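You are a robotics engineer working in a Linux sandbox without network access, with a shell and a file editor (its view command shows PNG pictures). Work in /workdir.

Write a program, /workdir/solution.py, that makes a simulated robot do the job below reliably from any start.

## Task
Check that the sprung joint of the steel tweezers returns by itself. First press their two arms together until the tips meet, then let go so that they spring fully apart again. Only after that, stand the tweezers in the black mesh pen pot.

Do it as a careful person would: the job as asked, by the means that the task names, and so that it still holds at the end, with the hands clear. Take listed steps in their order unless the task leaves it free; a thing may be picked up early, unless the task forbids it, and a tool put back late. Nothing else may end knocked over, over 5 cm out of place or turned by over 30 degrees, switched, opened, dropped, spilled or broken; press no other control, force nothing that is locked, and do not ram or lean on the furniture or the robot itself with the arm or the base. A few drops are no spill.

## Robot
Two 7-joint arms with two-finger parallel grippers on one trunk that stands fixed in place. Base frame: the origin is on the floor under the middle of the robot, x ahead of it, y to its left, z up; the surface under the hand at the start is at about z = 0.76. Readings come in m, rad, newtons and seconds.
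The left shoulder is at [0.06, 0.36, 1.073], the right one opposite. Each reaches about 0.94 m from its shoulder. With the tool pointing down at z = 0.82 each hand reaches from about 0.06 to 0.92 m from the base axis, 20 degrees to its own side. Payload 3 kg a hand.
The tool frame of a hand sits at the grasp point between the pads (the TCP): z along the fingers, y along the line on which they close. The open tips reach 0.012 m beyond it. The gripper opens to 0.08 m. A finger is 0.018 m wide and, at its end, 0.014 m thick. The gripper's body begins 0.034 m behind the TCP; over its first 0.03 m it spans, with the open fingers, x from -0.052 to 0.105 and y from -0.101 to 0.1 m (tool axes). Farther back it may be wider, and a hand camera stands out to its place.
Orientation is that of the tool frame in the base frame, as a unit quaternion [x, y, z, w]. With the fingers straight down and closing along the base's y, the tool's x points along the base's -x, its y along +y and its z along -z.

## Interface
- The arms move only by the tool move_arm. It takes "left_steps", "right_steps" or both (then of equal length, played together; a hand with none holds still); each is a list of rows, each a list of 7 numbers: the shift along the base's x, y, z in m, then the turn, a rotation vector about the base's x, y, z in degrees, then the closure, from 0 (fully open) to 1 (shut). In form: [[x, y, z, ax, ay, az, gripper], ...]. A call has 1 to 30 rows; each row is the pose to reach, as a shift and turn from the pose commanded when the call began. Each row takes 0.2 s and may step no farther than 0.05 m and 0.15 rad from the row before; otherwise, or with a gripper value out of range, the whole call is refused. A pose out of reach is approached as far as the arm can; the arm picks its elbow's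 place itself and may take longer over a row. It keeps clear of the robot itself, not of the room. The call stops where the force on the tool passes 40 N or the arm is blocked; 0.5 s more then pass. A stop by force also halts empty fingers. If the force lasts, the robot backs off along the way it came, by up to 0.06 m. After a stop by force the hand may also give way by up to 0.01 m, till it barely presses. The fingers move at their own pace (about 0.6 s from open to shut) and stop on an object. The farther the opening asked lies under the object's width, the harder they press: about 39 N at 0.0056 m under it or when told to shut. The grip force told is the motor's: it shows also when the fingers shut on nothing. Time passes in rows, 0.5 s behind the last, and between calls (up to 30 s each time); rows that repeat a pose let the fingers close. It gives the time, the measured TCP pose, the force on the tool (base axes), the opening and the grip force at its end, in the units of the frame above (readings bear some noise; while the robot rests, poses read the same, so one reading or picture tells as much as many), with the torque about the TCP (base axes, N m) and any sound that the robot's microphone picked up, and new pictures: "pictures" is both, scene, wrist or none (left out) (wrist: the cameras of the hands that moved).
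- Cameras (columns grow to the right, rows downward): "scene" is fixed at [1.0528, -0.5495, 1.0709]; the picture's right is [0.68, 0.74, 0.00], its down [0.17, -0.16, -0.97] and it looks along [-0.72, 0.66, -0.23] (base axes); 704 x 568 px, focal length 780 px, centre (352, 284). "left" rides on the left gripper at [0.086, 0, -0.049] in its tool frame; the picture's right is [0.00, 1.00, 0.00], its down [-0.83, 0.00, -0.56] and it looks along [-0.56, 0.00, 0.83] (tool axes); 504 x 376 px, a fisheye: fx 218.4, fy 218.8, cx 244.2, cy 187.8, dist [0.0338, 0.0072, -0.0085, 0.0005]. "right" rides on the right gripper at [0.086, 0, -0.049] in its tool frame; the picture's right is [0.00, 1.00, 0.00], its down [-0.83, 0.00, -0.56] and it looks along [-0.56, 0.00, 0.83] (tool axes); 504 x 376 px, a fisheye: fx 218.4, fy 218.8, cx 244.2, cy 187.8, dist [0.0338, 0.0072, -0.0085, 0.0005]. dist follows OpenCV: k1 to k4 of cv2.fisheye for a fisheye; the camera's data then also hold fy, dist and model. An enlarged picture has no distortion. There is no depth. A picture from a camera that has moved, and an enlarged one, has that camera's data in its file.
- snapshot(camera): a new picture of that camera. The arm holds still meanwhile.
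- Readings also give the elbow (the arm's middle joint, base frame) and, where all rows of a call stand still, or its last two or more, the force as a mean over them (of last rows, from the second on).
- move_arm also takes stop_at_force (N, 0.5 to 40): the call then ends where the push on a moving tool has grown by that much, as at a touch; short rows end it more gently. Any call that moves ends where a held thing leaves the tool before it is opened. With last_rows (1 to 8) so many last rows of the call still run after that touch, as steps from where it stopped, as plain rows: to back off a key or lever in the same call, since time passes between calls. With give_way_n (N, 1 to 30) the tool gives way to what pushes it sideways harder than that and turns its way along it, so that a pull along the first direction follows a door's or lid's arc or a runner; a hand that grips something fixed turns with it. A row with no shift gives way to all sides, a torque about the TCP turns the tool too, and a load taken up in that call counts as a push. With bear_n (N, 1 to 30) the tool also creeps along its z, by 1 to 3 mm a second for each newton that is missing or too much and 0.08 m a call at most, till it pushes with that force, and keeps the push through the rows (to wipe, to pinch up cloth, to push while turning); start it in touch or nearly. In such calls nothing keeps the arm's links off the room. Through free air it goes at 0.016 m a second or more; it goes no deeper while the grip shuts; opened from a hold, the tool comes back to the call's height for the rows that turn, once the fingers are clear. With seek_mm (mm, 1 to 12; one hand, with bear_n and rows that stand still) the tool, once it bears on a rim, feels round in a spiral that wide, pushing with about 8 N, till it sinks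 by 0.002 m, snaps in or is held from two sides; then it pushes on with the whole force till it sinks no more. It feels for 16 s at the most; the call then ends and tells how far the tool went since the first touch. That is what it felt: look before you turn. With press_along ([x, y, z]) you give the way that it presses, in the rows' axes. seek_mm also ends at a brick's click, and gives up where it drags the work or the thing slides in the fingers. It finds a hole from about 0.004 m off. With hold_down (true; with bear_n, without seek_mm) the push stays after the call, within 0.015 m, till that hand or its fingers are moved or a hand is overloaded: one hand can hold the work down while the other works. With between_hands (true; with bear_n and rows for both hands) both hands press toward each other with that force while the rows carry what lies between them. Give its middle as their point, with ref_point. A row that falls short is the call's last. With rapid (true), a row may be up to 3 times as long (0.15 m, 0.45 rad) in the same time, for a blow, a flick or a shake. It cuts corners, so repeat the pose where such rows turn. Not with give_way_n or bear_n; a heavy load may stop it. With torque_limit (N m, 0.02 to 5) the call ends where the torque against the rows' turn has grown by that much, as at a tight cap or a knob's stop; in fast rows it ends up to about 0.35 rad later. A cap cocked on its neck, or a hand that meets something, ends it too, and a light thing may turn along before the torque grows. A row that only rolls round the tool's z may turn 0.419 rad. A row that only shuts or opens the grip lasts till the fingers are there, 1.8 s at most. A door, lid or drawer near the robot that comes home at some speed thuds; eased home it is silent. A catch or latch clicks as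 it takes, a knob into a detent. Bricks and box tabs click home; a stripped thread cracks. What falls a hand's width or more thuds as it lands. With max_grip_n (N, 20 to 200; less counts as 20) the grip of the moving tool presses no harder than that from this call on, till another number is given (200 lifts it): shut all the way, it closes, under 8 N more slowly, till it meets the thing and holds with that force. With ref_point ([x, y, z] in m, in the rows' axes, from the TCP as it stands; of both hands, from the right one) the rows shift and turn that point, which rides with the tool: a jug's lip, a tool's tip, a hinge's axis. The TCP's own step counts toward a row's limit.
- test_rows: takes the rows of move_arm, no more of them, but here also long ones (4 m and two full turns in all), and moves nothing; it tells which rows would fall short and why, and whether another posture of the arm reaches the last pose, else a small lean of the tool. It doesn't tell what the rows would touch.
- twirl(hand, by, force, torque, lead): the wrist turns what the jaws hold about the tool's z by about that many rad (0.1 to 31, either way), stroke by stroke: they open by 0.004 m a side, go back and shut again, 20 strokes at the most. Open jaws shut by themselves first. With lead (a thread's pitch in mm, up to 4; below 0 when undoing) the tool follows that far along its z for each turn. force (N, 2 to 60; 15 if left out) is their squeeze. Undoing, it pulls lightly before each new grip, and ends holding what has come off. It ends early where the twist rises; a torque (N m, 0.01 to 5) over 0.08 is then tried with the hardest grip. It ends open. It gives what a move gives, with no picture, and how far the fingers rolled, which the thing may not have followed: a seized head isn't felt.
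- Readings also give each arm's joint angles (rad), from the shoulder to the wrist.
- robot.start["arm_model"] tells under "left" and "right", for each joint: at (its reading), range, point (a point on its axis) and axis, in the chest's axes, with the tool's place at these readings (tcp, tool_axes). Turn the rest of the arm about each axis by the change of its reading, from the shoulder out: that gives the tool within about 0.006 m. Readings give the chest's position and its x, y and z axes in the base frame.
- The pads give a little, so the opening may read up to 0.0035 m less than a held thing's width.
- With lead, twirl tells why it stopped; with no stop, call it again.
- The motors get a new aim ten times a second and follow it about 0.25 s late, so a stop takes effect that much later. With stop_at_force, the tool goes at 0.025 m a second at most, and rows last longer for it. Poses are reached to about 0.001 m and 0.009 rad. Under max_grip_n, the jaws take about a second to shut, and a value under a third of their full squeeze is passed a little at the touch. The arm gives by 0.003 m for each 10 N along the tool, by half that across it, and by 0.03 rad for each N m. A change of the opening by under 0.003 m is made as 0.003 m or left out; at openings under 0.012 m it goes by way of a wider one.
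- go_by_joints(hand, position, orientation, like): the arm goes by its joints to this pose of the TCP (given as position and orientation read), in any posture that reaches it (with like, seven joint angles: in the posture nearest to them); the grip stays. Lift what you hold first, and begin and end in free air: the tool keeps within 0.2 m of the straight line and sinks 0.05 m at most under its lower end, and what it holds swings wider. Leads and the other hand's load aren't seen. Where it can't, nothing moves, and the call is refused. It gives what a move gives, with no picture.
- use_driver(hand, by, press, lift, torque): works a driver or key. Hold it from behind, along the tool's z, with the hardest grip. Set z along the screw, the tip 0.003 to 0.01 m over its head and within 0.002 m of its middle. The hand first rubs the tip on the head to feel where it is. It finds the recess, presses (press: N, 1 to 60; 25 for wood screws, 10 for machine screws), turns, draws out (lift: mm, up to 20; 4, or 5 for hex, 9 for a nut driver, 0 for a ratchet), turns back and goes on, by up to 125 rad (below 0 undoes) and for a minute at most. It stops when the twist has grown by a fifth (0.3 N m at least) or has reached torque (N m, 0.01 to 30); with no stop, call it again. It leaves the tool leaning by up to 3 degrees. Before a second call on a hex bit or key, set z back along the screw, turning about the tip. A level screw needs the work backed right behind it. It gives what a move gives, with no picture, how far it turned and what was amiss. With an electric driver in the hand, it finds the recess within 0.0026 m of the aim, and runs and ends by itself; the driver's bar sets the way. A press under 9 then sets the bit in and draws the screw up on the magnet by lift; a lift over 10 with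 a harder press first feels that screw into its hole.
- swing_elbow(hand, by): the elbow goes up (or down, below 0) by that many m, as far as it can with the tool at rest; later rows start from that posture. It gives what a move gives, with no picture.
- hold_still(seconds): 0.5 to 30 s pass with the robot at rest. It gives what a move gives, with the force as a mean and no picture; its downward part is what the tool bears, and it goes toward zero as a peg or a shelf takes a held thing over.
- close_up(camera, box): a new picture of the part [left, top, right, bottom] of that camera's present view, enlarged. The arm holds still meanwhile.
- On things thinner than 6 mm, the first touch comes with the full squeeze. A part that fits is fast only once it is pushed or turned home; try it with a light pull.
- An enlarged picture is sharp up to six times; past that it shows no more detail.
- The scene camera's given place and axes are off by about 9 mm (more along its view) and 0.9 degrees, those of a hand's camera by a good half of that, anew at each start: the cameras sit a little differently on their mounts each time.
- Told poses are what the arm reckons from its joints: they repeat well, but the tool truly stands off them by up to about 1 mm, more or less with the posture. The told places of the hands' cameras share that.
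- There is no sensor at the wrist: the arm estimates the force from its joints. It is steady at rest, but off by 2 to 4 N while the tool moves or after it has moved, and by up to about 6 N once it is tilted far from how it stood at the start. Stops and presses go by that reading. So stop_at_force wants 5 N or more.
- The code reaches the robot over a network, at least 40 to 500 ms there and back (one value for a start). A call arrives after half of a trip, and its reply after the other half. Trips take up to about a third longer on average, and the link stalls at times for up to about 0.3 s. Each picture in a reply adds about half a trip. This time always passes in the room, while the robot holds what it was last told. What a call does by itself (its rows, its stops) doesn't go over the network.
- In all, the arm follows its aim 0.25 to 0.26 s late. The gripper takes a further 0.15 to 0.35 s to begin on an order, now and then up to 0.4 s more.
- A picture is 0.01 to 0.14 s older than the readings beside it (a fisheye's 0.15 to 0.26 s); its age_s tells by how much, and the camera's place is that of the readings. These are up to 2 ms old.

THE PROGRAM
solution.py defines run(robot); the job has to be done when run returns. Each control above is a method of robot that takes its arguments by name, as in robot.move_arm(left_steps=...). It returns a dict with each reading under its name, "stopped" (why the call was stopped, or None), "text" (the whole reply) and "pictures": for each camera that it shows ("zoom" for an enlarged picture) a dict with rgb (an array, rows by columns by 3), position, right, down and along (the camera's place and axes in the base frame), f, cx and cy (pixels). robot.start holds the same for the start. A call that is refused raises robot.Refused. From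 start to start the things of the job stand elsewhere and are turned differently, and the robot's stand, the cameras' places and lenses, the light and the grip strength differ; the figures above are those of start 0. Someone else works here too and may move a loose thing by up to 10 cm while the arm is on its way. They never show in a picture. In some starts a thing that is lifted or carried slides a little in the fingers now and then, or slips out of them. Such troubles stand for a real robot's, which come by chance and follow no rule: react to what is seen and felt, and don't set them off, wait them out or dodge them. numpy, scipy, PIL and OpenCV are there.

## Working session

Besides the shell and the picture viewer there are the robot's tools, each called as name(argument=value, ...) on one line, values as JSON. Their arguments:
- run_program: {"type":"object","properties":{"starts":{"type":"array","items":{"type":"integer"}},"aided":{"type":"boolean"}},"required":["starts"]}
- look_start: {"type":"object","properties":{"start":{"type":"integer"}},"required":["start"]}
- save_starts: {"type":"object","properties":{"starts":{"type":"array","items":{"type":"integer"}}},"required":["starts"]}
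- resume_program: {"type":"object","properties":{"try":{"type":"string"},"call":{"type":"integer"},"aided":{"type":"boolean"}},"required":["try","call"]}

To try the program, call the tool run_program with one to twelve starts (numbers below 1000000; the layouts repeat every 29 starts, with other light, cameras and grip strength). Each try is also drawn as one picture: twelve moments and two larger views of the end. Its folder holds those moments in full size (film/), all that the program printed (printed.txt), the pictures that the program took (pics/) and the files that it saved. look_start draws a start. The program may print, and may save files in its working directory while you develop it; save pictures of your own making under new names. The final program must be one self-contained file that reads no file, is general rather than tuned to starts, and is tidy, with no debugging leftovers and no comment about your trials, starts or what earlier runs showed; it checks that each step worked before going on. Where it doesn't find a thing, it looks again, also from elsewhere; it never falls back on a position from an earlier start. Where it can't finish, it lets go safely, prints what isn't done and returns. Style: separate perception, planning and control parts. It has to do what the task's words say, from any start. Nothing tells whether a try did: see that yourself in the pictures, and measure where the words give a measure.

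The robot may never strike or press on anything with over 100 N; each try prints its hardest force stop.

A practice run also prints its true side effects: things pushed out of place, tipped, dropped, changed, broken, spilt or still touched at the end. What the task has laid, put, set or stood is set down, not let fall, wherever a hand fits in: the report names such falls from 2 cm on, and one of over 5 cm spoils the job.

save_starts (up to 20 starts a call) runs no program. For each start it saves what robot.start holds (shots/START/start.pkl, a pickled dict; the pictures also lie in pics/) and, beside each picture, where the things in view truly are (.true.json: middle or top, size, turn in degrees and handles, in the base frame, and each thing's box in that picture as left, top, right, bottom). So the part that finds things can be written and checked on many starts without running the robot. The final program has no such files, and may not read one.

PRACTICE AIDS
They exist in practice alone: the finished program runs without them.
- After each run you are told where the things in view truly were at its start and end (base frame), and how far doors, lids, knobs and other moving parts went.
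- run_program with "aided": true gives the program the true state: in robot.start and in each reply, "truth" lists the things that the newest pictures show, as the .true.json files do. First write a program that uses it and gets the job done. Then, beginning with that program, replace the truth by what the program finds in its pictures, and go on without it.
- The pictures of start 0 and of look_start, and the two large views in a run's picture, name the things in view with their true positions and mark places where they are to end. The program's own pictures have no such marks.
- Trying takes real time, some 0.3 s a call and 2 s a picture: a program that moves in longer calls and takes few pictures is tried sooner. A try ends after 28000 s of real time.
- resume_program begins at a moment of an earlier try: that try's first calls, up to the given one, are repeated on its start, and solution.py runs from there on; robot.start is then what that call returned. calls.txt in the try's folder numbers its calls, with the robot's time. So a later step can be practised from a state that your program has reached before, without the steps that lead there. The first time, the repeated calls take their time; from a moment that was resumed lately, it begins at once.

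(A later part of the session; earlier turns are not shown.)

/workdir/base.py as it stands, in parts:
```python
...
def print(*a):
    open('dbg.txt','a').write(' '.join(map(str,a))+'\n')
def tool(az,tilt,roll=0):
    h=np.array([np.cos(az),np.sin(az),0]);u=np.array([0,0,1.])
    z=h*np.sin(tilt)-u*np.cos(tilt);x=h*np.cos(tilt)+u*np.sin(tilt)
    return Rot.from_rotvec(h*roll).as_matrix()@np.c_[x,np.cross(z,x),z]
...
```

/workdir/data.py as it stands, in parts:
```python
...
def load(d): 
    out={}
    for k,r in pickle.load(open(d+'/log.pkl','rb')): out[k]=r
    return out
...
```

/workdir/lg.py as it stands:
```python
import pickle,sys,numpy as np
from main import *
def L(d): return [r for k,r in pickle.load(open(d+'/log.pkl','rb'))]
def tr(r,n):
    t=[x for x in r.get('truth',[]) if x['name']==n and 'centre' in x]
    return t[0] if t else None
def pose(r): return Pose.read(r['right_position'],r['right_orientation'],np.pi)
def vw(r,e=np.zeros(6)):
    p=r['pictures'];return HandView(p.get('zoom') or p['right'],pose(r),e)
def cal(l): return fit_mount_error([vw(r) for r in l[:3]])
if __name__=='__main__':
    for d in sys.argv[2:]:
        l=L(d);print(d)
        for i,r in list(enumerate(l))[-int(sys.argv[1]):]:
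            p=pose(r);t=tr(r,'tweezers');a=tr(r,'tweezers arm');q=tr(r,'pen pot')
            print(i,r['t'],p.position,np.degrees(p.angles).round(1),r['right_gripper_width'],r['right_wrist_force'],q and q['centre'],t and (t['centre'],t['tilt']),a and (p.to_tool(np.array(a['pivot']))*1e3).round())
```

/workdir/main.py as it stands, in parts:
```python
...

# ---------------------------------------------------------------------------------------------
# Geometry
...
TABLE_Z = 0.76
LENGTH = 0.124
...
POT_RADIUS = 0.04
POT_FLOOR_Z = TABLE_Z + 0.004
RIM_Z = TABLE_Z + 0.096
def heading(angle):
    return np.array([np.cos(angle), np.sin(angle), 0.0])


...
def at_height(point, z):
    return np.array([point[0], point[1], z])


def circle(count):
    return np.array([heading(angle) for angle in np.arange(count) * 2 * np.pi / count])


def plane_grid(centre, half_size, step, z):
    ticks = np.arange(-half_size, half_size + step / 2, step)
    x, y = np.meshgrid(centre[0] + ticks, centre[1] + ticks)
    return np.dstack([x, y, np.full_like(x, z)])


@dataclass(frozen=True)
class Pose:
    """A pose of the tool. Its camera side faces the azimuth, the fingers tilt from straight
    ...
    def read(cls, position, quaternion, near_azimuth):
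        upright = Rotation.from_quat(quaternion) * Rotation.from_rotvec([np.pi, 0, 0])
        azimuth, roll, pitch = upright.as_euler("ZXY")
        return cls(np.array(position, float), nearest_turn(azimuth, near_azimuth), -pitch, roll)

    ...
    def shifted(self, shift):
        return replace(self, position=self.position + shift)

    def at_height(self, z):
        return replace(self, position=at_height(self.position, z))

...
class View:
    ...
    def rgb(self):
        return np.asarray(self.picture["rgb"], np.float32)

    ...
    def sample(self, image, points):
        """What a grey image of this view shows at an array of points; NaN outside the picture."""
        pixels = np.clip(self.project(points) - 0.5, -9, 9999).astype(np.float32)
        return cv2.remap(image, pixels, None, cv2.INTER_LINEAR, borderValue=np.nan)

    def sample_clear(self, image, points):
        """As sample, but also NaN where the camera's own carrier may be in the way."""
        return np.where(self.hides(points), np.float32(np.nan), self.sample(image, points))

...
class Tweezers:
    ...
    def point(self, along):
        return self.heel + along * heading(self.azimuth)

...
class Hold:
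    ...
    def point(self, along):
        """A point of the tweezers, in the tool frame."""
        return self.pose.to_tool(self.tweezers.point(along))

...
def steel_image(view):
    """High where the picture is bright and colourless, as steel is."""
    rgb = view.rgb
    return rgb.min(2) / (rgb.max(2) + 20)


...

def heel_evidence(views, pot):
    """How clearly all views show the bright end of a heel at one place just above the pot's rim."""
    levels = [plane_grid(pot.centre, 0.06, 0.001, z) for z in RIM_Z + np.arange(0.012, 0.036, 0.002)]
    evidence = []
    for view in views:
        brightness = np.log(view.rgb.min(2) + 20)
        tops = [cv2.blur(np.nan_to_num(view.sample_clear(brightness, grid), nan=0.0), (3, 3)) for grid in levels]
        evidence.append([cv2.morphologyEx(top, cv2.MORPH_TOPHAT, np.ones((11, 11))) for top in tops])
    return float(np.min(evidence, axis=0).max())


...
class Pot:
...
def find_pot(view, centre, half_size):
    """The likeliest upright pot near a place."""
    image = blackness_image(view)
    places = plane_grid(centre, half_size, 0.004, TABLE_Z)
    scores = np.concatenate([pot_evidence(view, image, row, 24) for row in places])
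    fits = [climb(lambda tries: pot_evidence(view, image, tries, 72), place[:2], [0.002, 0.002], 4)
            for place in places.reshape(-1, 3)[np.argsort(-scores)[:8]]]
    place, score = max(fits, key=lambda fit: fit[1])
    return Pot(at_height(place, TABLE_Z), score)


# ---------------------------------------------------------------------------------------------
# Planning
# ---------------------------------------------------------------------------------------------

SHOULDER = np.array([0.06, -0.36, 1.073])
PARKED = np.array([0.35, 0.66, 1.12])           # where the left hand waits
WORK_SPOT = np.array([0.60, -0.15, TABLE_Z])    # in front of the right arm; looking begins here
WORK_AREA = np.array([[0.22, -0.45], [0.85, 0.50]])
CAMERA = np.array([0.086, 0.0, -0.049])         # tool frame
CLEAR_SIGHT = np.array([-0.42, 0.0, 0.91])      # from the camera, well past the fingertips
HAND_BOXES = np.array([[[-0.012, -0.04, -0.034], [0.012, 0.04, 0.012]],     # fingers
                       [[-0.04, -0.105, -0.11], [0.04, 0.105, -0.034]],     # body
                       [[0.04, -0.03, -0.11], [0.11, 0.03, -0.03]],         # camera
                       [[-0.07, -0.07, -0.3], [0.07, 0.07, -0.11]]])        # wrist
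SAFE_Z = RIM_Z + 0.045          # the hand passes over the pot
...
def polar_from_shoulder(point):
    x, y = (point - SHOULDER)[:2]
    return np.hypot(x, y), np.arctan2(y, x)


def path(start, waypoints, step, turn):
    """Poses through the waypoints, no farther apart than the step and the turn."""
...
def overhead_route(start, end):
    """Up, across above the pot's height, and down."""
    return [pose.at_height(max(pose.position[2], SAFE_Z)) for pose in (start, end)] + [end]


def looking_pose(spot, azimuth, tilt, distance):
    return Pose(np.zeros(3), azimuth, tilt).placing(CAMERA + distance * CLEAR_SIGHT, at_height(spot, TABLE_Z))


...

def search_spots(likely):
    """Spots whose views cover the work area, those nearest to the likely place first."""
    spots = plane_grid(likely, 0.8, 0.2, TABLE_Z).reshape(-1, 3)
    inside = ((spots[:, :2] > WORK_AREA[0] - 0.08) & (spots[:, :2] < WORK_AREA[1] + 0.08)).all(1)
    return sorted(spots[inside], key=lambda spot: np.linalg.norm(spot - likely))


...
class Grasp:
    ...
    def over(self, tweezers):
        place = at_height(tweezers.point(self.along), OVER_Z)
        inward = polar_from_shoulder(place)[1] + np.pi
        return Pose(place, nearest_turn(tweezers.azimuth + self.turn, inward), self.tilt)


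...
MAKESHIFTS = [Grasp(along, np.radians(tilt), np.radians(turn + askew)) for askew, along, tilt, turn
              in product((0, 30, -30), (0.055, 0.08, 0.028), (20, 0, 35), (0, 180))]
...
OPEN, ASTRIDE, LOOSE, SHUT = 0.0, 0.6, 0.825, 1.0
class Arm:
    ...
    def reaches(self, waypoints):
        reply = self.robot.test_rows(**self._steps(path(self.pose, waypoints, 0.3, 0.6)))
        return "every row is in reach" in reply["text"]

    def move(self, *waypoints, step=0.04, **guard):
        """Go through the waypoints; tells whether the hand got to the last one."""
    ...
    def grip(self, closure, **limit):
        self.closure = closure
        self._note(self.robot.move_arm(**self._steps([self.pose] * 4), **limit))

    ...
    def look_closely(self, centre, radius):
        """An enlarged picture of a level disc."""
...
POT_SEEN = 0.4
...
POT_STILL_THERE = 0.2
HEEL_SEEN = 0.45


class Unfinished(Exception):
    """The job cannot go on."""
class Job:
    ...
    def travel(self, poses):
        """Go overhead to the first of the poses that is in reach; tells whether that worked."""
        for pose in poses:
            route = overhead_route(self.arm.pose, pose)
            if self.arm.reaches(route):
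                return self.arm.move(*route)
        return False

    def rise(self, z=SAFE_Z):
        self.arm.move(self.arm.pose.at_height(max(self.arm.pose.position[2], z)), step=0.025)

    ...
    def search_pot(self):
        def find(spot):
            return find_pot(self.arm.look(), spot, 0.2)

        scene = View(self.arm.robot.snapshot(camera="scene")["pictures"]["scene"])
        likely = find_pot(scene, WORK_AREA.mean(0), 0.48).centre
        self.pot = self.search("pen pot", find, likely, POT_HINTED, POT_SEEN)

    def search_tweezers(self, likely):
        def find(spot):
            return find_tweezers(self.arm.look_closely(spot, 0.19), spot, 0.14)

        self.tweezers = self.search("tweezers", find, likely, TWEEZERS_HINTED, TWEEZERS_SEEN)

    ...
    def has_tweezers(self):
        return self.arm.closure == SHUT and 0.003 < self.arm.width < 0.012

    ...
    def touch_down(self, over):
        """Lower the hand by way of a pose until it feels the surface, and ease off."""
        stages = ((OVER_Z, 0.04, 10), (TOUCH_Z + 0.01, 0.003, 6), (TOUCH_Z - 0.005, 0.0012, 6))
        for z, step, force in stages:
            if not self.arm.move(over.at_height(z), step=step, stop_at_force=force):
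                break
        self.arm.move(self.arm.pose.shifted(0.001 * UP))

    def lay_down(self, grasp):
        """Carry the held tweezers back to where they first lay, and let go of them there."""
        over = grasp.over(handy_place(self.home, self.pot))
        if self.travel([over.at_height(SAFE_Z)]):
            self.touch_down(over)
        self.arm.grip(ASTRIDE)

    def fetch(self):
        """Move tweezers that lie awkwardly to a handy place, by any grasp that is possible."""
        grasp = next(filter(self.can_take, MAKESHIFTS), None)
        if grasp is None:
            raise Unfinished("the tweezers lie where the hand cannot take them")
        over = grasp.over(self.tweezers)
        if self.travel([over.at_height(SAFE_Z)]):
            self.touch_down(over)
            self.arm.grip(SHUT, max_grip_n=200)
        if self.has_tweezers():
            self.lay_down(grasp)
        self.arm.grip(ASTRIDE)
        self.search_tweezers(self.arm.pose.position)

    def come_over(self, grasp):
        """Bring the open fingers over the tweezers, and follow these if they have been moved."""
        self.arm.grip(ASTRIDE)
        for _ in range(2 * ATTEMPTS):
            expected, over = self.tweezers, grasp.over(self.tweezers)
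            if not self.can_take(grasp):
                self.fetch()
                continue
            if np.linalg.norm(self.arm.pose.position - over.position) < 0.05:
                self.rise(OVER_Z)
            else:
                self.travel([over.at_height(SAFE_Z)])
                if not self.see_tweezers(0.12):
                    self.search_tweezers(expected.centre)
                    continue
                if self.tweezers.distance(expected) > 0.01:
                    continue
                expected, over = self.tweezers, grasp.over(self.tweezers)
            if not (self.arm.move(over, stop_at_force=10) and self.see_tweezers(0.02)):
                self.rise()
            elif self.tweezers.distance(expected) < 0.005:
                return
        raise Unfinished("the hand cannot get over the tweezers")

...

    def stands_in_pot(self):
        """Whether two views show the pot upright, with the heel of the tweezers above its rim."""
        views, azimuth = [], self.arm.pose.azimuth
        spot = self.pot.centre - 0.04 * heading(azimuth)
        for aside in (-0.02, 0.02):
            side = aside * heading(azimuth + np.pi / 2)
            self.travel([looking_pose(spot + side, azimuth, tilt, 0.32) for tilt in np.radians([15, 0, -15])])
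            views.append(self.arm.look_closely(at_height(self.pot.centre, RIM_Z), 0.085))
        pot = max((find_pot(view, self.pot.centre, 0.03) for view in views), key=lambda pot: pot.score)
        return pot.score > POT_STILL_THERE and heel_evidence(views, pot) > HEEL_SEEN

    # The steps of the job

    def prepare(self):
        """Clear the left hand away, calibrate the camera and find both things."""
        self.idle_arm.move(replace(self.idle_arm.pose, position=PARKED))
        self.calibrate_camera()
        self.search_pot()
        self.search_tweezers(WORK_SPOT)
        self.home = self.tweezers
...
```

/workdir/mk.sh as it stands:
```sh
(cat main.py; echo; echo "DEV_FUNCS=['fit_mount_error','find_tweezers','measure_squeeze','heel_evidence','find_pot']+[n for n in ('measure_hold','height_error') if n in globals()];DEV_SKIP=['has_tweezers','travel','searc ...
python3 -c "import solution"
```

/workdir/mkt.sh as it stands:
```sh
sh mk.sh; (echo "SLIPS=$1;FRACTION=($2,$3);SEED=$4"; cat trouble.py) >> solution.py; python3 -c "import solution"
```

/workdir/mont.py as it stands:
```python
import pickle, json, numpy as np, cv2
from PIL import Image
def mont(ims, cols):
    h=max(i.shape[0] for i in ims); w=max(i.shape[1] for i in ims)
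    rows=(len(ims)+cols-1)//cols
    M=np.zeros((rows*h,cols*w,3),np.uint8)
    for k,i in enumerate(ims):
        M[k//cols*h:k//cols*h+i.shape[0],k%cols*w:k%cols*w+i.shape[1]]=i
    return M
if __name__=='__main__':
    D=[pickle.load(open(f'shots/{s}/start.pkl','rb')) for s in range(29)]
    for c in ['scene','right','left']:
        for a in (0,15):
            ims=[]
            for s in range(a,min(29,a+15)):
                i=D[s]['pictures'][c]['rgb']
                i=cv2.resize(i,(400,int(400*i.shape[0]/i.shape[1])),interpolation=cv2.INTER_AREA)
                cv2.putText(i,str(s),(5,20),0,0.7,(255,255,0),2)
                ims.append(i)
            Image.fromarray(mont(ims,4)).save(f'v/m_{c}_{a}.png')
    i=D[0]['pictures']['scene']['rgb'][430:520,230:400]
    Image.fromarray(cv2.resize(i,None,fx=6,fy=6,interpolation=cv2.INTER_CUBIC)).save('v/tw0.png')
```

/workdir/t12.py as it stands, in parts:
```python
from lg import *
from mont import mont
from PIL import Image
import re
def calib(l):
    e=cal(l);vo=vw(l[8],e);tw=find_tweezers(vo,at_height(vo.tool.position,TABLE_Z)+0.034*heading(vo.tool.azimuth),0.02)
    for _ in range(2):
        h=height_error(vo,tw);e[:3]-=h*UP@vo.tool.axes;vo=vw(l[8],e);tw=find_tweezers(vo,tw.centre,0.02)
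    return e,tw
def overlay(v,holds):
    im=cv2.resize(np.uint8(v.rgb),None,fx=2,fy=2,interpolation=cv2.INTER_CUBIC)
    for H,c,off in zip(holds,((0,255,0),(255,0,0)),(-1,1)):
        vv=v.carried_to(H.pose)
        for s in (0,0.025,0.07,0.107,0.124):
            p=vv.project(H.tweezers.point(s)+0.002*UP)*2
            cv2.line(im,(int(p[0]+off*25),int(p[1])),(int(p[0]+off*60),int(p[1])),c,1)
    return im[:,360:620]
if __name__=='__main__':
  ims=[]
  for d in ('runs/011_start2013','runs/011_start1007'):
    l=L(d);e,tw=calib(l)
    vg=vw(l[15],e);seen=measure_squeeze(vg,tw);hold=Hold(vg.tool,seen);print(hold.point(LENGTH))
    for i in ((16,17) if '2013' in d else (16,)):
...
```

View /workdir/v/a.png

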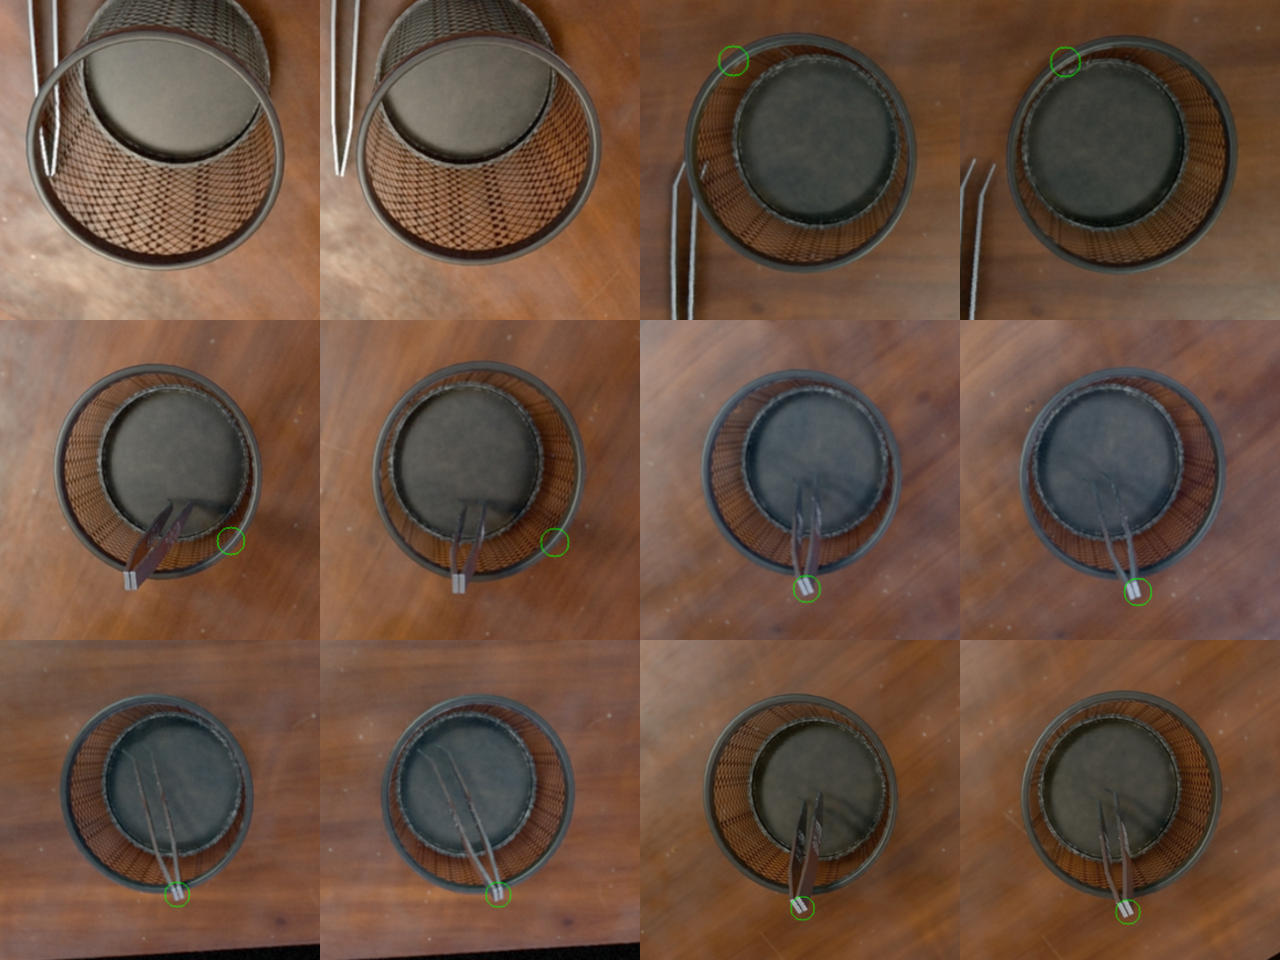

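```bash
cd /workdir; cat > t19.py <<'E'
from t12 import *
import glob,pickle,os
if not os.path.exists('finals.pkl'):
    D=[]
    for d in sorted(glob.glob('runs/012_*')+glob.glob('runs/011_*')+glob.glob('runs/010_*')):
        l=L(d);e=cal(l) if '010' in d or '012' in d else calib(l)[0];V=[vw(r,e) for r in l[-2:]]
        c=V[0].origin-0.03*heading(V[0].tool.azimuth);pot=max((find_pot(v,c,0.08) for v in V),key=lambda p:p.score)
        D.append((d,V,pot))
    pickle.dump(D,open('finals.pkl','wb'))
D=pickle.load(open('finals.pkl','rb'))
def ev(views,pot,R,chan,slack):
    Z=RIM_Z+np.arange(0.006,0.042,0.002)
    levels=[plane_grid(pot.centre,0.065,0.001,z) for z in Z];E=[]
    ring=np.zeros((2*R+1,2*R+1),np.uint8);cv2.circle(ring,(R,R),R,1)
    for view in views:
        b=np.log(view.rgb.min(2)+20) if chan==0 else np.log(view.rgb[...,2]+20) if chan==1 else 2*steel_image(view)
        tops=[cv2.blur(np.nan_to_num(view.sample_clear(b,g),nan=0.0),(3,3)) for g in levels]
        E.append([cv2.dilate(t-cv2.dilate(t,ring),np.ones((slack,slack))) for t in tops])
    m=np.min(E,0);G=np.array(levels);i=np.unravel_index(m.argmax(),m.shape);p=G[i]
    far=np.linalg.norm(G[...,:2]-p[:2],axis=-1)>0.015
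    return m.max(),m[far].max(),np.linalg.norm((p-pot.centre)[:2])*1e3,(p[2]-RIM_Z)*1e3
for d,V,pot in D:
    print(d[5:].ljust(16),' | '.join('%.2f %.2f %2.0f %2.0f'%ev(V,pot,*a) for a in ((5,0,1),(7,0,1),(5,0,3),(7,0,3),(7,2,3))))
E
python3 t19.py
```

```text
010_start101     0.21 0.08 34 14 | 0.23 0.09 36 14 | 0.25 0.08 32 24 | 0.30 0.09 32 28 | 0.32 0.10 33 26
010_start202     0.58 0.07 35 32 | 0.61 0.13 37 30 | 0.59 0.36 35 30 | 0.61 0.44 37 30 | 0.48 0.33 37 30
010_start303     0.10 0.07 24 20 | 0.11 0.08 37 22 | 0.10 0.10 22 26 | 0.13 0.08 33 34 | 0.07 0.07 75 38
010_start404     0.35 0.11 33 12 | 0.34 0.13 33 12 | 0.41 0.19 24 24 | 0.36 0.13 26 22 | 0.34 0.08 25 22
010_start505     0.17 0.06 35 28 | 0.19 0.08 35 28 | 0.17 0.17 35 28 | 0.19 0.13 35 28 | 0.10 0.09 17 38
010_start606     0.27 0.05 39 16 | 0.29 0.07 41  8 | 0.27 0.08 33 38 | 0.30 0.07 33 38 | 0.14 0.07 37 24
011_start1007    0.52 0.07 37 28 | 0.70 0.05 37 24 | 0.58 0.08 33 40 | 0.71 0.08 36 34 | 0.21 0.08 33 40
011_start123456  0.26 0.04 41 10 | 0.28 0.05 40 14 | 0.26 0.09 42 10 | 0.29 0.19 36 30 | 0.14 0.12 35 30
011_start2013    0.57 0.10 38 26 | 0.60 0.06 40 24 | 0.62 0.12 38 24 | 0.60 0.06 39 24 | 0.50 0.06 34 30
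011_start31415   0.62 0.09 36 30 | 0.68 0.54 35 32 | 0.65 0.52 31 36 | 0.68 0.63 34 32 | 0.43 0.41 31 36
011_start35021   0.50 0.08 40 20 | 0.53 0.14 41 20 | 0.51 0.13 42 12 | 0.54 0.14 43 12 | 0.32 0.09 36 36
011_start47777   0.89 0.04 38 28 | 1.26 0.06 39 28 | 0.96 0.06 36 38 | 1.29 0.06 36 38 | 0.81 0.08 44 14
011_start58003   0.63 0.11 44 18 | 0.72 0.08 44 18 | 0.74 0.16 43 22 | 0.76 0.21 43 22 | 0.37 0.10 42 22
011_start600123  0.45 0.06 36 18 | 0.45 0.05 40 10 | 0.45 0.08 37 18 | 0.46 0.06 39 18 | 0.21 0.07 39 10
011_start712345  0.45 0.06 34 34 | 0.50 0.07 35 32 | 0.48 0.11 33 38 | 0.51 0.09 38 18 | 0.59 0.07 34 34
011_start84521   0.74 0.05 36 36 | 1.04 0.09 36 30 | 0.80 0.07 36 38 | 1.04 0.10 37 30 | 0.90 0.08 36 34
011_start9150    0.73 0.06 37 34 | 1.07 0.05 36 34 | 0.93 0.10 36 34 | 1.13 0.12 36 38 | 0.84 0.07 36 38
011_start999001  0.55 0.08 36 36 | 0.69 0.07 36 40 | 0.55 0.09 36 36 | 0.69 0.10 35 40 | 0.37 0.07 33 40
012_start12      0.23 0.05 37 12 | 0.34 0.05 35 16 | 0.28 0.09 36 18 | 0.34 0.07 34 16 | 0.42 0.05 36  8
012_start18      0.16 0.10  8 28 | 0.12 0.08  9 26 | 0.17 0.16 33 20 | 0.15 0.09  9 26 | 0.11 0.07  9 26
012_start2       0.14 0.07 25 26 | 0.07 0.06 72 18 | 0.14 0.08 24 26 | 0.08 0.07 31 38 | 0.08 0.07 37 10
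012_start24      0.08 0.07 37  8 | 0.09 0.08 38  8 | 0.12 0.11 37  8 | 0.15 0.09 38 16 | 0.13 0.09 38 16
```

```bash
cd /workdir; cat > t20.py <<'E'
from t12 import *
import pickle
D=pickle.load(open('finals.pkl','rb'))
def ev(view,pot,s1,s2,s3,ret=False):
    g=plane_grid(pot.centre,0.04,0.0005,POT_FLOOR_Z)
    mouth=g+(view.origin-g)*(RIM_Z-POT_FLOOR_Z)/(view.origin[2]-POT_FLOOR_Z)
    r=np.maximum(*(np.linalg.norm((p-pot.centre)[...,:2],axis=-1) for p in (g,mouth)))
    grey=np.nan_to_num(view.sample(np.log(view.rgb.mean(2)+10),g))
    d=np.abs(cv2.GaussianBlur(grey,(0,0),s1)-cv2.GaussianBlur(grey,(0,0),s2))
    if s3: d=cv2.GaussianBlur(d,(0,0),s3)
    m=r<0.029
    if ret: return np.uint8(np.clip(128+200*(grey-np.median(grey[m])),0,255)*np.where(m,1,0.6))
    return np.percentile(d[m],99),np.median(d[m])
ims=[]
for d,V,pot in D:
    print(d[5:].ljust(16),' | '.join(' '.join('%.3f/%.1f'%(a,a/b) for a,b in (ev(v,pot,*p) for v in V)) for p in ((1,3,0),(1.5,4,0),(1,3,2))))
    im=np.hstack([ev(v,pot,1,3,0,True) for v in V]);im=np.dstack([im]*3);cv2.putText(im,d[14:],(2,12),0,0.5,(255,255,0),1);ims.append(im)
Image.fromarray(mont(ims,4)).save('v/a.png')
E
python3 t20.py
```

```text
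010_start101     0.328/13.8 0.186/8.5 | 0.289/12.9 0.178/8.5 | 0.227/9.2 0.133/5.5
010_start202     0.249/14.9 0.226/12.6 | 0.242/9.4 0.246/9.6 | 0.155/6.9 0.157/7.0
010_start303     0.327/16.8 0.154/8.4 | 0.343/15.1 0.177/9.4 | 0.251/11.7 0.127/6.6
010_start404     0.364/23.3 0.292/16.8 | 0.286/15.1 0.278/12.4 | 0.242/13.2 0.182/10.2
010_start505     0.188/8.5 0.201/6.9 | 0.200/10.0 0.221/7.8 | 0.149/6.5 0.161/5.4
010_start606     0.253/12.9 0.199/9.9 | 0.264/12.3 0.197/8.8 | 0.197/9.8 0.148/7.6
011_start1007    0.104/9.5 0.064/5.9 | 0.107/8.7 0.059/4.7 | 0.079/6.7 0.044/3.6
011_start123456  0.153/7.5 0.246/11.7 | 0.166/6.8 0.293/12.4 | 0.106/5.1 0.185/9.1
011_start2013    0.165/11.3 0.155/8.3 | 0.155/9.9 0.145/7.4 | 0.114/7.3 0.100/4.8
011_start31415   0.230/9.1 0.217/10.0 | 0.251/8.9 0.197/8.5 | 0.159/5.7 0.139/5.9
011_start35021   0.182/12.7 0.286/18.3 | 0.183/10.8 0.345/19.4 | 0.122/8.1 0.228/14.8
011_start47777   0.146/10.8 0.138/10.9 | 0.159/10.7 0.134/9.9 | 0.106/7.3 0.114/8.2
011_start58003   0.199/15.1 0.307/24.0 | 0.206/14.2 0.361/25.0 | 0.145/10.8 0.253/19.0
011_start600123  0.168/12.1 0.186/13.4 | 0.136/9.0 0.160/10.6 | 0.107/7.1 0.129/8.9
011_start712345  0.135/13.0 0.104/9.5 | 0.153/14.4 0.103/8.7 | 0.115/11.0 0.083/6.8
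011_start84521   0.083/6.9 0.067/5.5 | 0.085/7.2 0.072/5.7 | 0.068/5.1 0.047/3.4
011_start9150    0.202/16.0 0.187/15.3 | 0.217/14.8 0.165/11.7 | 0.158/12.4 0.135/10.4
011_start999001  0.126/13.3 0.093/9.5 | 0.146/13.3 0.090/8.2 | 0.097/9.5 0.080/7.7
012_start12      0.136/10.0 0.246/7.6 | 0.111/8.5 0.238/6.3 | 0.095/6.5 0.155/3.2
012_start18      0.023/4.2 0.030/4.1 | 0.020/4.3 0.028/4.2 | 0.013/2.1 0.019/2.2
012_start2       0.123/7.0 0.142/7.8 | 0.120/7.0 0.148/8.6 | 0.089/4.5 0.121/6.1
012_start24      0.040/3.8 0.040/3.8 | 0.040/3.7 0.041/3.7 | 0.025/2.1 0.025/2.0
```

View /workdir/v/a.png

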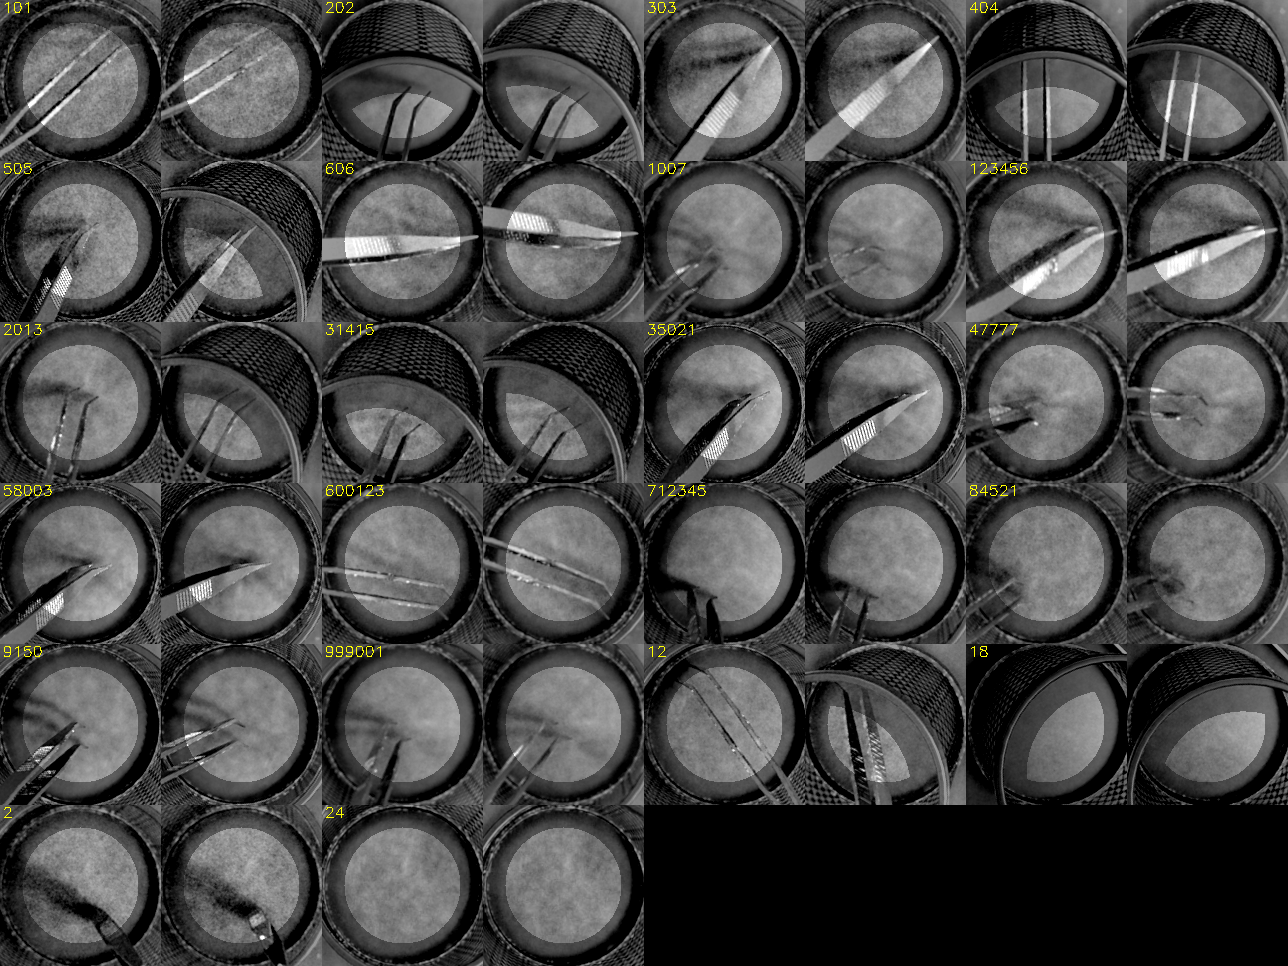

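```bash
cd /workdir; python3 - <<'E'
s=open('main.py').read()
def rep(a,b,n=1):
    global s
    assert s.count(a)==n,(a,s.count(a))
    s=s.replace(a,b)
def between(a,b,new):
    global s
    i=s.index(a);j=s.index(b,i);s=s[:i]+new+s[j:]
between("def heel_evidence","# -------","")
rep('''    return Pot(at_height(place, TABLE_Z), score)

''','''    return Pot(at_height(place, TABLE_Z), score)


def floor_contrast(view, pot):
    """How far the sharpest marks on the pot's floor stand out from its grain; about 2 if it is bare."""
    floor = plane_grid(pot.centre, POT_RADIUS, 0.0005, POT_FLOOR_Z)
    mouth = floor + (view.origin - floor) * (RIM_Z - POT_FLOOR_Z) / (view.origin[2] - POT_FLOOR_Z)
    in_sight = np.linalg.norm((np.array([floor, mouth]) - pot.centre)[..., :2], axis=-1).max(0) < 0.029
    if in_sight.mean() < 0.1:
        return 0.0
    grey = np.nan_to_num(view.sample(np.log(view.rgb.mean(2) + 10), floor))
    marks = np.abs(cv2.GaussianBlur(grey, (0, 0), 1) - cv2.GaussianBlur(grey, (0, 0), 3))
    marks = cv2.GaussianBlur(marks, (0, 0), 2)[in_sight]
    return float(np.percentile(marks, 99) / (np.median(marks) + 1e-4))

''')
rep("HEEL_SEEN = 0.45\n","POT_FILLED = 3.3        # least contrast on its floor\n")
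between("    def stands_in_pot(self):","    # The steps of the job",'''    def stands_in_pot(self):
        """Whether a view from above shows the pot upright with the tweezers in it."""
        azimuth = self.arm.pose.azimuth
        for back, aside in ((0.04, 0), (0.06, 0.02), (0.02, -0.02)):
            spot = self.pot.centre - back * heading(azimuth) + aside * heading(azimuth + np.pi / 2)
            self.travel([looking_pose(spot, azimuth, tilt, 0.32) for tilt in np.radians([15, 0, -15])])
            view = self.arm.look_closely(at_height(self.pot.centre, RIM_Z), 0.085)
            pot = find_pot(view, self.pot.centre, 0.03)
            if pot.score > POT_SEEN:
                self.pot = pot
                if floor_contrast(view, pot) > POT_FILLED:
                    return True
        return False

''')
rep('''def search_spots(likely):
    """Spots whose views cover the work area, those nearest to the likely place first."""
    spots = plane_grid(likely, 0.8, 0.2, TABLE_Z).reshape(-1, 3)
    inside = ((spots[:, :2] > WORK_AREA[0] - 0.08) & (spots[:, :2] < WORK_AREA[1] + 0.08)).all(1)
    return sorted(spots[inside], key=lambda spot: np.linalg.norm(spot - likely))
''','''def within_work_area(places, margin=0.0):
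    return places[((places[:, :2] > WORK_AREA[0] - margin) & (places[:, :2] < WORK_AREA[1] + margin)).all(1)]


def search_spots(likely):
    """Spots whose views cover the work area, those nearest to the likely place first."""
    spots = within_work_area(plane_grid(likely, 0.8, 0.2, TABLE_Z).reshape(-1, 3), 0.08)
    return sorted(spots, key=lambda spot: np.linalg.norm(spot - likely))
''')
rep('''@dataclass(frozen=True)
class Placing:''','''def places_aside(pot, tweezers):
    """Places close by for the pot, those farthest from the tweezers first."""
    points = np.array([tweezers.point(s) for s in np.linspace(0, LENGTH, 9)])
    return sorted(within_work_area(pot.centre + 0.09 * circle(12)),
                  key=lambda place: -np.linalg.norm(points - place, axis=1).min())


def rim_grasps(pot):
    """Poses with the pot's wall between the fingers."""
    azimuths = polar_from_shoulder(pot.centre)[1] + np.pi + np.radians([0, -90, 90])
    middle = at_height(pot.centre, RIM_Z - 0.005)
    return [Pose(middle + POT_RADIUS * heading(azimuth + side * np.pi / 2), azimuth)
            for azimuth, side in product(azimuths, (1, -1))]


@dataclass(frozen=True)
class Placing:''')
between("    def fetch(self):","    def come_over(",'''    def slide_pot(self, places):
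        """Take the pot by its rim and slide it to the first of the places that is in reach."""
        for place, grasp in product(places, rim_grasps(self.pot)):
            end = grasp.shifted(place - self.pot.centre)
            if self.arm.reaches(overhead_route(self.arm.pose, grasp) + [end]):
                break
        else:
            raise Unfinished("the pot cannot be slid aside or back")
        if self.travel([grasp.at_height(SAFE_Z)]) and self.arm.move(grasp, stop_at_force=8):
            self.arm.grip(SHUT, max_grip_n=20)
            self.arm.move(end, stop_at_force=10)
            self.arm.grip(ASTRIDE)
        self.rise()
        self.search_pot()

    def fetch(self):
        """Move tweezers that lie awkwardly to a handy place; a pot that is in the way goes aside meanwhile."""
        pot_place = self.pot.centre
        crowded = not any(map(self.can_take, MAKESHIFTS))
        if crowded and np.linalg.norm(self.tweezers.centre - pot_place) < 0.15:
            self.slide_pot(places_aside(self.pot, self.tweezers))
            self.search_tweezers(self.tweezers.centre)
        grasp = next(filter(self.can_take, MAKESHIFTS), None)
        if grasp and self.travel([grasp.over(self.tweezers).at_height(SAFE_Z)]):
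            self.touch_down(grasp.over(self.tweezers))
            self.arm.grip(SHUT, max_grip_n=200)
            if self.has_tweezers():
                self.lay_down(grasp)
            self.arm.grip(ASTRIDE)
        last_held = self.arm.pose.position
        if np.linalg.norm(self.pot.centre - pot_place) > 0.01:
            self.slide_pot([pot_place])
        if grasp is None:
            raise Unfinished("the tweezers lie where the hand cannot take them")
        self.search_tweezers(last_held)

''')
open('main.py','w').write(s)
s=open('mk.sh').read()
s=s.replace("heel_evidence","floor_contrast")
open('mk.sh','w').write(s)
E
sh mkt.sh 3 0.1 0.8 0; awk 'length>120{print FILENAME": "FNR": "length}' main.py
```

```text
(no output)
```

run_program(starts=[18,24,25], aided=true)

```text
start 18: the program ran to its end; ended at 314 s after 205 calls; force stops 0; side effects: none; picture: runs/013_start18/film.png
truly, at the start (base frame, m): tweezers arm middle [0.591, -0.116, 0.767], turned to -0.0 degrees (shut 0.0, open 4.0); tweezers middle [0.584, -0.106, 0.767], turned 0.0 degrees; pen pot top [0.412, 0.257, 0.764], turned -155.0 degrees; plastic grass tuft middle [0.677, 0.033, 0.769], turned -102.0 degrees; glue gun switch middle [0.765, 0.058, 0.788], slid to -0.0 (shut 0.0, open 0.006); plywood disc middle [0.55, -0.3, 0.763], turned -50.0 degrees; pen pot middle [0.412, 0.257, 0.809], turned -155.0 degrees; glue gun trigger middle [0.806, 0.079, 0.776], turned to -0.0 degrees (shut 0.0, open 20.0); glue gun middle [0.796, 0.07, 0.776], turned -90.0 degrees; glue gun cord middle [0.829, 0.078, 0.774]; plywood disc middle [0.68, -0.3, 0.763], turned -90.0 degrees; hard rubber glue board middle [0.59, -0.11, 0.761], turned -88.0 degrees; glue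 stick in the gun middle [0.824, 0.005, 0.774], slid to -0.0 (shut 0.0, open 0.045); bulb tester switch middle [0.794, -0.29, 0.785], turned to -11.0 degrees (shut -11.0, open 11.0)
truly, at the end (base frame, m): tweezers arm middle [0.398, 0.276, 0.833], turned to -0.0 degrees (shut 0.0, open 4.0); tweezers middle [0.404, 0.28, 0.825], turned -128.0 degrees; pen pot top [0.412, 0.258, 0.764], turned -155.0 degrees; pen pot middle [0.412, 0.258, 0.809], turned -155.0 degrees; wide craft stick middle [0.614, 0.563, 0.761], turned -23.0 degrees
truly, parts that move: tweezers arm turns from 0 (shut) to 4 (open) degrees: -0 at the start, -0 to 4.1 on the way, -0 at the end; glue gun switch slides from 0 (shut) to 6 (open) mm: -0 at the start, -0 to -0 on the way, -0 at the end; glue gun trigger turns from 0 (shut) to 20 (open) degrees: -0 at the start, -0 to -0 on the way, -0 at the end; glue stick in the gun slides from 0 (shut) to 45 (open) mm: -0 at the start, -0 to -0 on the way, -0 at the end; bulb tester switch turns from -11 (shut) to 11 (open) degrees: -11 at the start, -11 to -11 on the way, -11 at the end; socket box switch turns from -11 (shut) to 11 (open) degrees: 11 at the start, 11 to 11 on the way, 11 at the end
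Done: the tips met and sprang apart, and the tweezers stand in the pot.

start 24: the program ran to its end; ended at 154 s after 110 calls; force stops 0; side effects: none; picture: runs/013_start24/film.png
truly, at the start (base frame, m): tweezers arm middle [0.591, -0.066, 0.767], turned to -0.0 degrees (shut 0.0, open 4.0); tweezers middle [0.584, -0.056, 0.767], turned 0.0 degrees; pen pot top [0.318, 0.035, 0.764], turned 96.0 degrees; plywood disc middle [0.68, -0.25, 0.763], turned -90.0 degrees; plywood disc middle [0.55, -0.25, 0.763], turned -50.0 degrees; plastic grass tuft middle [0.677, 0.083, 0.769], turned -102.0 degrees; bulb tester switch middle [0.794, -0.24, 0.785], turned to -11.0 degrees (shut -11.0, open 11.0); hard rubber glue board middle [0.59, -0.06, 0.761], turned -88.0 degrees; pen pot middle [0.318, 0.035, 0.809], turned 96.0 degrees; glue gun trigger middle [0.806, 0.129, 0.776], turned to -0.0 degrees (shut 0.0, open 20.0); glue gun middle [0.796, 0.12, 0.776], turned -90.0 degrees; glue gun cord middle [0.829, 0.128, 0.774]; glue stick in the gun middle [0.824, 0.055, 0.774], slid to -0.0 (shut 0.0, open 0.045); bulb tester cord middle [0.948, -0.262, 0.808]; bulb tester plug middle [1.02, -0.22, 0.814], turned -90.0 degrees; socket box switch middle [1.02, -0.295, 0.796], turned to 11.0 degrees (shut -11.0, open 11.0)
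truly, at the end (base frame, m): tweezers arm middle [0.311, 0.043, 0.814], turned to -0.0 degrees (shut 0.0, open 4.0); tweezers middle [0.308, 0.032, 0.818], turned 94.0 degrees; pen pot top [0.318, 0.035, 0.764], turned 96.0 degrees; pen pot middle [0.318, 0.035, 0.809], turned 96.0 degrees; hard rubber glue board middle [0.59, -0.06, 0.761], turned -88.0 degrees; wide craft stick middle [0.614, 0.613, 0.761], turned -23.0 degrees
truly, parts that move: tweezers arm turns from 0 (shut) to 4 (open) degrees: -0 at the start, -0 to 4.1 on the way, -0 at the end; bulb tester switch turns from -11 (shut) to 11 (open) degrees: -11 at the start, -11 to -11 on the way, -11 at the end; glue gun trigger turns from 0 (shut) to 20 (open) degrees: -0 at the start, -0 to -0 on the way, -0 at the end; glue stick in the gun slides from 0 (shut) to 45 (open) mm: -0 at the start, -0 to -0 on the way, -0 at the end; socket box switch turns from -11 (shut) to 11 (open) degrees: 11 at the start, 11 to 11 on the way, 11 at the end; glue gun switch slides from 0 (shut) to 6 (open) mm: -0 at the start, -0 to -0 on the way, -0 at the end
Done: the tips met and sprang apart, and the tweezers stand in the pot.

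start 25: the program ran to its end; ended at 332 s after 216 calls; force stops 0; side effects: none; picture: runs/013_start25/film.png
truly, at the start (base frame, m): tweezers arm middle [0.591, -0.116, 0.767], turned to -0.0 degrees (shut 0.0, open 4.0); tweezers middle [0.584, -0.106, 0.767], turned 0.0 degrees; pen pot top [0.352, 0.069, 0.764], turned -97.0 degrees; plastic grass tuft middle [0.677, 0.033, 0.769], turned -102.0 degrees; pen pot middle [0.352, 0.069, 0.809], turned -97.0 degrees; plywood disc middle [0.55, -0.3, 0.763], turned -50.0 degrees; hard rubber glue board middle [0.59, -0.11, 0.761], turned -88.0 degrees; plywood disc middle [0.68, -0.3, 0.763], turned -90.0 degrees; glue gun trigger middle [0.806, 0.079, 0.776], turned to -0.0 degrees (shut 0.0, open 20.0); glue gun middle [0.796, 0.07, 0.776], turned -90.0 degrees; glue gun cord middle [0.829, 0.079, 0.774]; glue stick in the gun middle [0.824, 0.005, 0.774], slid to -0.0 (shut 0.0, open 0.045); bulb tester switch middle [0.795, -0.29, 0.785], turned to -11.0 degrees (shut -11.0, open 11.0)
truly, at the end (base frame, m): tweezers arm middle [0.334, 0.079, 0.834], turned to -0.0 degrees (shut 0.0, open 4.0); tweezers middle [0.339, 0.084, 0.825], turned -121.0 degrees; pen pot top [0.355, 0.068, 0.764], turned -100.0 degrees; pen pot middle [0.355, 0.068, 0.809], turned -100.0 degrees; hard rubber glue board middle [0.59, -0.11, 0.761], turned -88.0 degrees; plastic grass tuft middle [0.677, 0.033, 0.769], turned -102.0 degrees
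truly, parts that move: tweezers arm turns from 0 (shut) to 4 (open) degrees: -0 at the start, -0 to 4.1 on the way, -0 at the end; glue gun trigger turns from 0 (shut) to 20 (open) degrees: -0 at the start, -0 to -0 on the way, -0 at the end; glue stick in the gun slides from 0 (shut) to 45 (open) mm: -0 at the start, -0 to -0 on the way, -0 at the end; bulb tester switch turns from -11 (shut) to 11 (open) degrees: -11 at the start, -11 to -11 on the way, -11 at the end; socket box switch turns from -11 (shut) to 11 (open) degrees: 11 at the start, 11 to 11 on the way, 11 at the end; glue gun switch slides from 0 (shut) to 6 (open) mm: -0 at the start, -0 to -0 on the way, -0 at the end
Done: the tips met and sprang apart, and the tweezers stand in the pot.
```

```bash
cd /workdir; cat > ds.sh <<'E'
for d in "$@"; do echo == $d; sed -n '/ aim_at_pot$/,$p' $d/dbg.txt | grep -v "measure_squeeze\|straddle\|come_over\| test \|find_pot\|-> \|search_\|lost\|lower_into\|pick_up\|aim_at" | sed 's/  */ /g; s/ [0-9.]*s pic/ p/; s/sq0.00//; s/find_tweezers//' | cut -c1-110; done
E
sh ds.sh runs/013_*
```

```text
== runs/013_start18
 107.0 TROUBLE slip at [0.4653, 0.1298, 0.9425]
 116.7 stands_in_pot
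 119.5 truth tw [0.465, 0.088, 0.763] -180.0 90
 119.5 floor_contrast 1.896 p 19
 122.4 floor_contrast 1.861 p 20
 125.4 floor_contrast 1.855 p 21
 128.6  TW([525.7 88.3] az180.1 lie0 sc0.99 ) p 22
 136.0  TW([527.7 87.8] az180.4 lie0 sc1.00 ) p 23
 142.5  TW([527. 88.4] az180.7 lie0 sc1.01 ) p 24
 156.5 TROUBLE slip at [0.4158, 0.2481, 0.949]
 165.0 stands_in_pot
 167.3 truth tw [0.445, 0.057, 0.763] 106.0 90
 167.3 floor_contrast 2.039 p 27
 170.1 floor_contrast 2.079 p 28
 173.3 floor_contrast 1.977 p 29
 176.4  TW([454.9 25.4] az106.3 lie0 sc0.62 ) p 30
 180.7  TW([462.2 -1.5] az105.9 lie0 sc1.00 ) p 31
 190.2  TW([462.1 -3.7] az105.7 lie0 sc1.00 ) p 32
 196.7  TW([462. -1.7] az106.0 lie0 sc1.00 ) p 33
 211.2 TROUBLE slip at [0.4044, 0.2291, 0.9475]
 221.1 stands_in_pot
 223.4 truth tw [0.439, 0.078, 0.764] 103.0 0
 223.4 floor_contrast 2.188 p 36
 226.2 floor_contrast 2.109 p 37
 229.2 floor_contrast 1.878 p 38
 232.3  TW([421.4 84.7] az361.2 lie-1 sc0.33 ) p 39
 237.6  TW([377. 212.7] az40.9 lie1 sc0.20 ) p 40
 244.3  TW([484.2 308. ] az245.7 lie-1 sc0.28 ) p 41
 249.3  TW([499.4 87.7] az185.7 lie1 sc0.95 ) p 42
 256.4  TW([499.4 87.7] az185.7 lie1 sc0.97 ) p 43
 262.9  TW([500.3 88.1] az185.8 lie1 sc0.99 ) p 44
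 277.2 TROUBLE pot belief POT([328.3 238.9] sc0.78)
 282.8 truth tw [0.299, 0.268, 0.927] -131.0 50
 288.4 truth tw [0.403, 0.25, 0.973] 156.0 21
 292.5 truth tw [0.391, 0.294, 0.926] -149.0 52
 292.5 measure_hold HOLD(tilt 34.8 tips [71. -0.5 62.3] sc0.73) p 50
 303.3 truth tw [0.404, 0.273, 0.826] -152.0 79
 310.1 stands_in_pot
 313.6 truth tw [0.404, 0.28, 0.825] -128.0 74
 313.6 floor_contrast 9.464 p 52
== runs/013_start24
 77.4 TROUBLE slip at [0.5179, -0.0607, 0.9211]
 87.3 truth tw [0.554, -0.031, 0.767] 37.0 0
 87.3  TW([588.2 -82.5] az119.2 lie1 sc0.92 ) p 18
 94.3  TW([588. -83.2] az119.4 lie1 sc0.92 ) p 19
 100.1  TW([588.7 -83.6] az119.2 lie1 sc0.97 ) p 20
 111.5 TROUBLE slip at [0.4652, -0.021, 0.9298]
 120.6 truth tw [0.458, -0.007, 0.765] -101.0 176
 120.6  TW([518.3 -14.9] az176.9 lie-1 sc0.96 ) p 23
 126.3  TW([518.7 -15.6] az176.2 lie-1 sc0.96 ) p 24
 132.1  TW([518.2 -15.6] az176.0 lie-1 sc0.99 ) p 25
 143.2 TROUBLE slip at [0.3079, 0.0376, 0.9532]
 151.8 stands_in_pot
 153.7 truth tw [0.308, 0.032, 0.818] 94.0 69
 153.7 floor_contrast 11.916 p 28
== runs/013_start25
 91.5 TROUBLE slip at [0.4192, -0.0007, 0.9419]
 100.6 stands_in_pot
 102.6 truth tw [0.432, -0.041, 0.764] 119.0 2
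 102.6 floor_contrast 2.303 p 19
 104.4 floor_contrast 2.158 p 20
 106.5 floor_contrast 2.122 p 21
 108.9  TW([489.8 -13.3] az201.7 lie1 sc0.97 ) p 22
 114.7  TW([488.8 -13.4] az202.0 lie1 sc0.98 ) p 23
 120.7  TW([488.4 -12.8] az202.5 lie1 sc0.98 ) p 24
 133.3 TROUBLE slip at [0.3802, 0.0382, 0.9376]
 140.4 stands_in_pot
 142.4 truth tw [0.364, 0.006, 0.764] 148.0 0
 142.4 floor_contrast 2.182 p 27
 144.3 floor_contrast 2.140 p 28
 146.3 floor_contrast 2.202 p 29
 149.1  TW([400.4 55.2] az230.7 lie1 sc0.97 ) p 30
 152.5 fetch
 152.5 slide_pot list
 172.8  TW([404.8 53.7] az227.2 lie1 sc0.97 ) p 33
 193.7 lay_down G(0.055 20 210)
 216.5 slide_pot list
 233.1 truth tw [0.583, -0.109, 0.767] 30.0 0
 239.0  TW([ 610.3 -162.3] az112.3 lie1 sc0.96 ) p 36
 244.7  TW([ 610.1 -163.9] az112.1 lie1 sc0.96 ) p 37
 250.7  TW([ 609.6 -162.6] az112.3 lie1 sc0.99 ) p 38
 262.7 TROUBLE slip at [0.4934, -0.0526, 0.9296]
 272.2 truth tw [0.486, -0.069, 0.767] 92.0 0
 272.2  TW([546.8 -70. ] az175.0 lie1 sc0.97 ) p 41
 278.2  TW([547.1 -70.4] az174.9 lie1 sc0.95 ) p 42
 284.0  TW([545. -70.] az175.1 lie1 sc0.98 ) p 43
 296.0 TROUBLE pot belief POT([285. 107.3] sc0.74)
 302.8 truth tw [0.244, 0.121, 0.93] -105.0 50
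 308.5 truth tw [0.347, 0.046, 0.975] 151.0 20
 312.8 truth tw [0.318, 0.089, 0.931] -115.0 50
 312.8 measure_hold HOLD(tilt 34.8 tips [68.5 -0.9 63.9] sc0.81) p 49
 322.7 truth tw [0.34, 0.076, 0.83] -118.0 82
 328.3 stands_in_pot
 331.4 truth tw [0.339, 0.084, 0.825] -121.0 77
 331.4 floor_contrast 7.176 p 51
```

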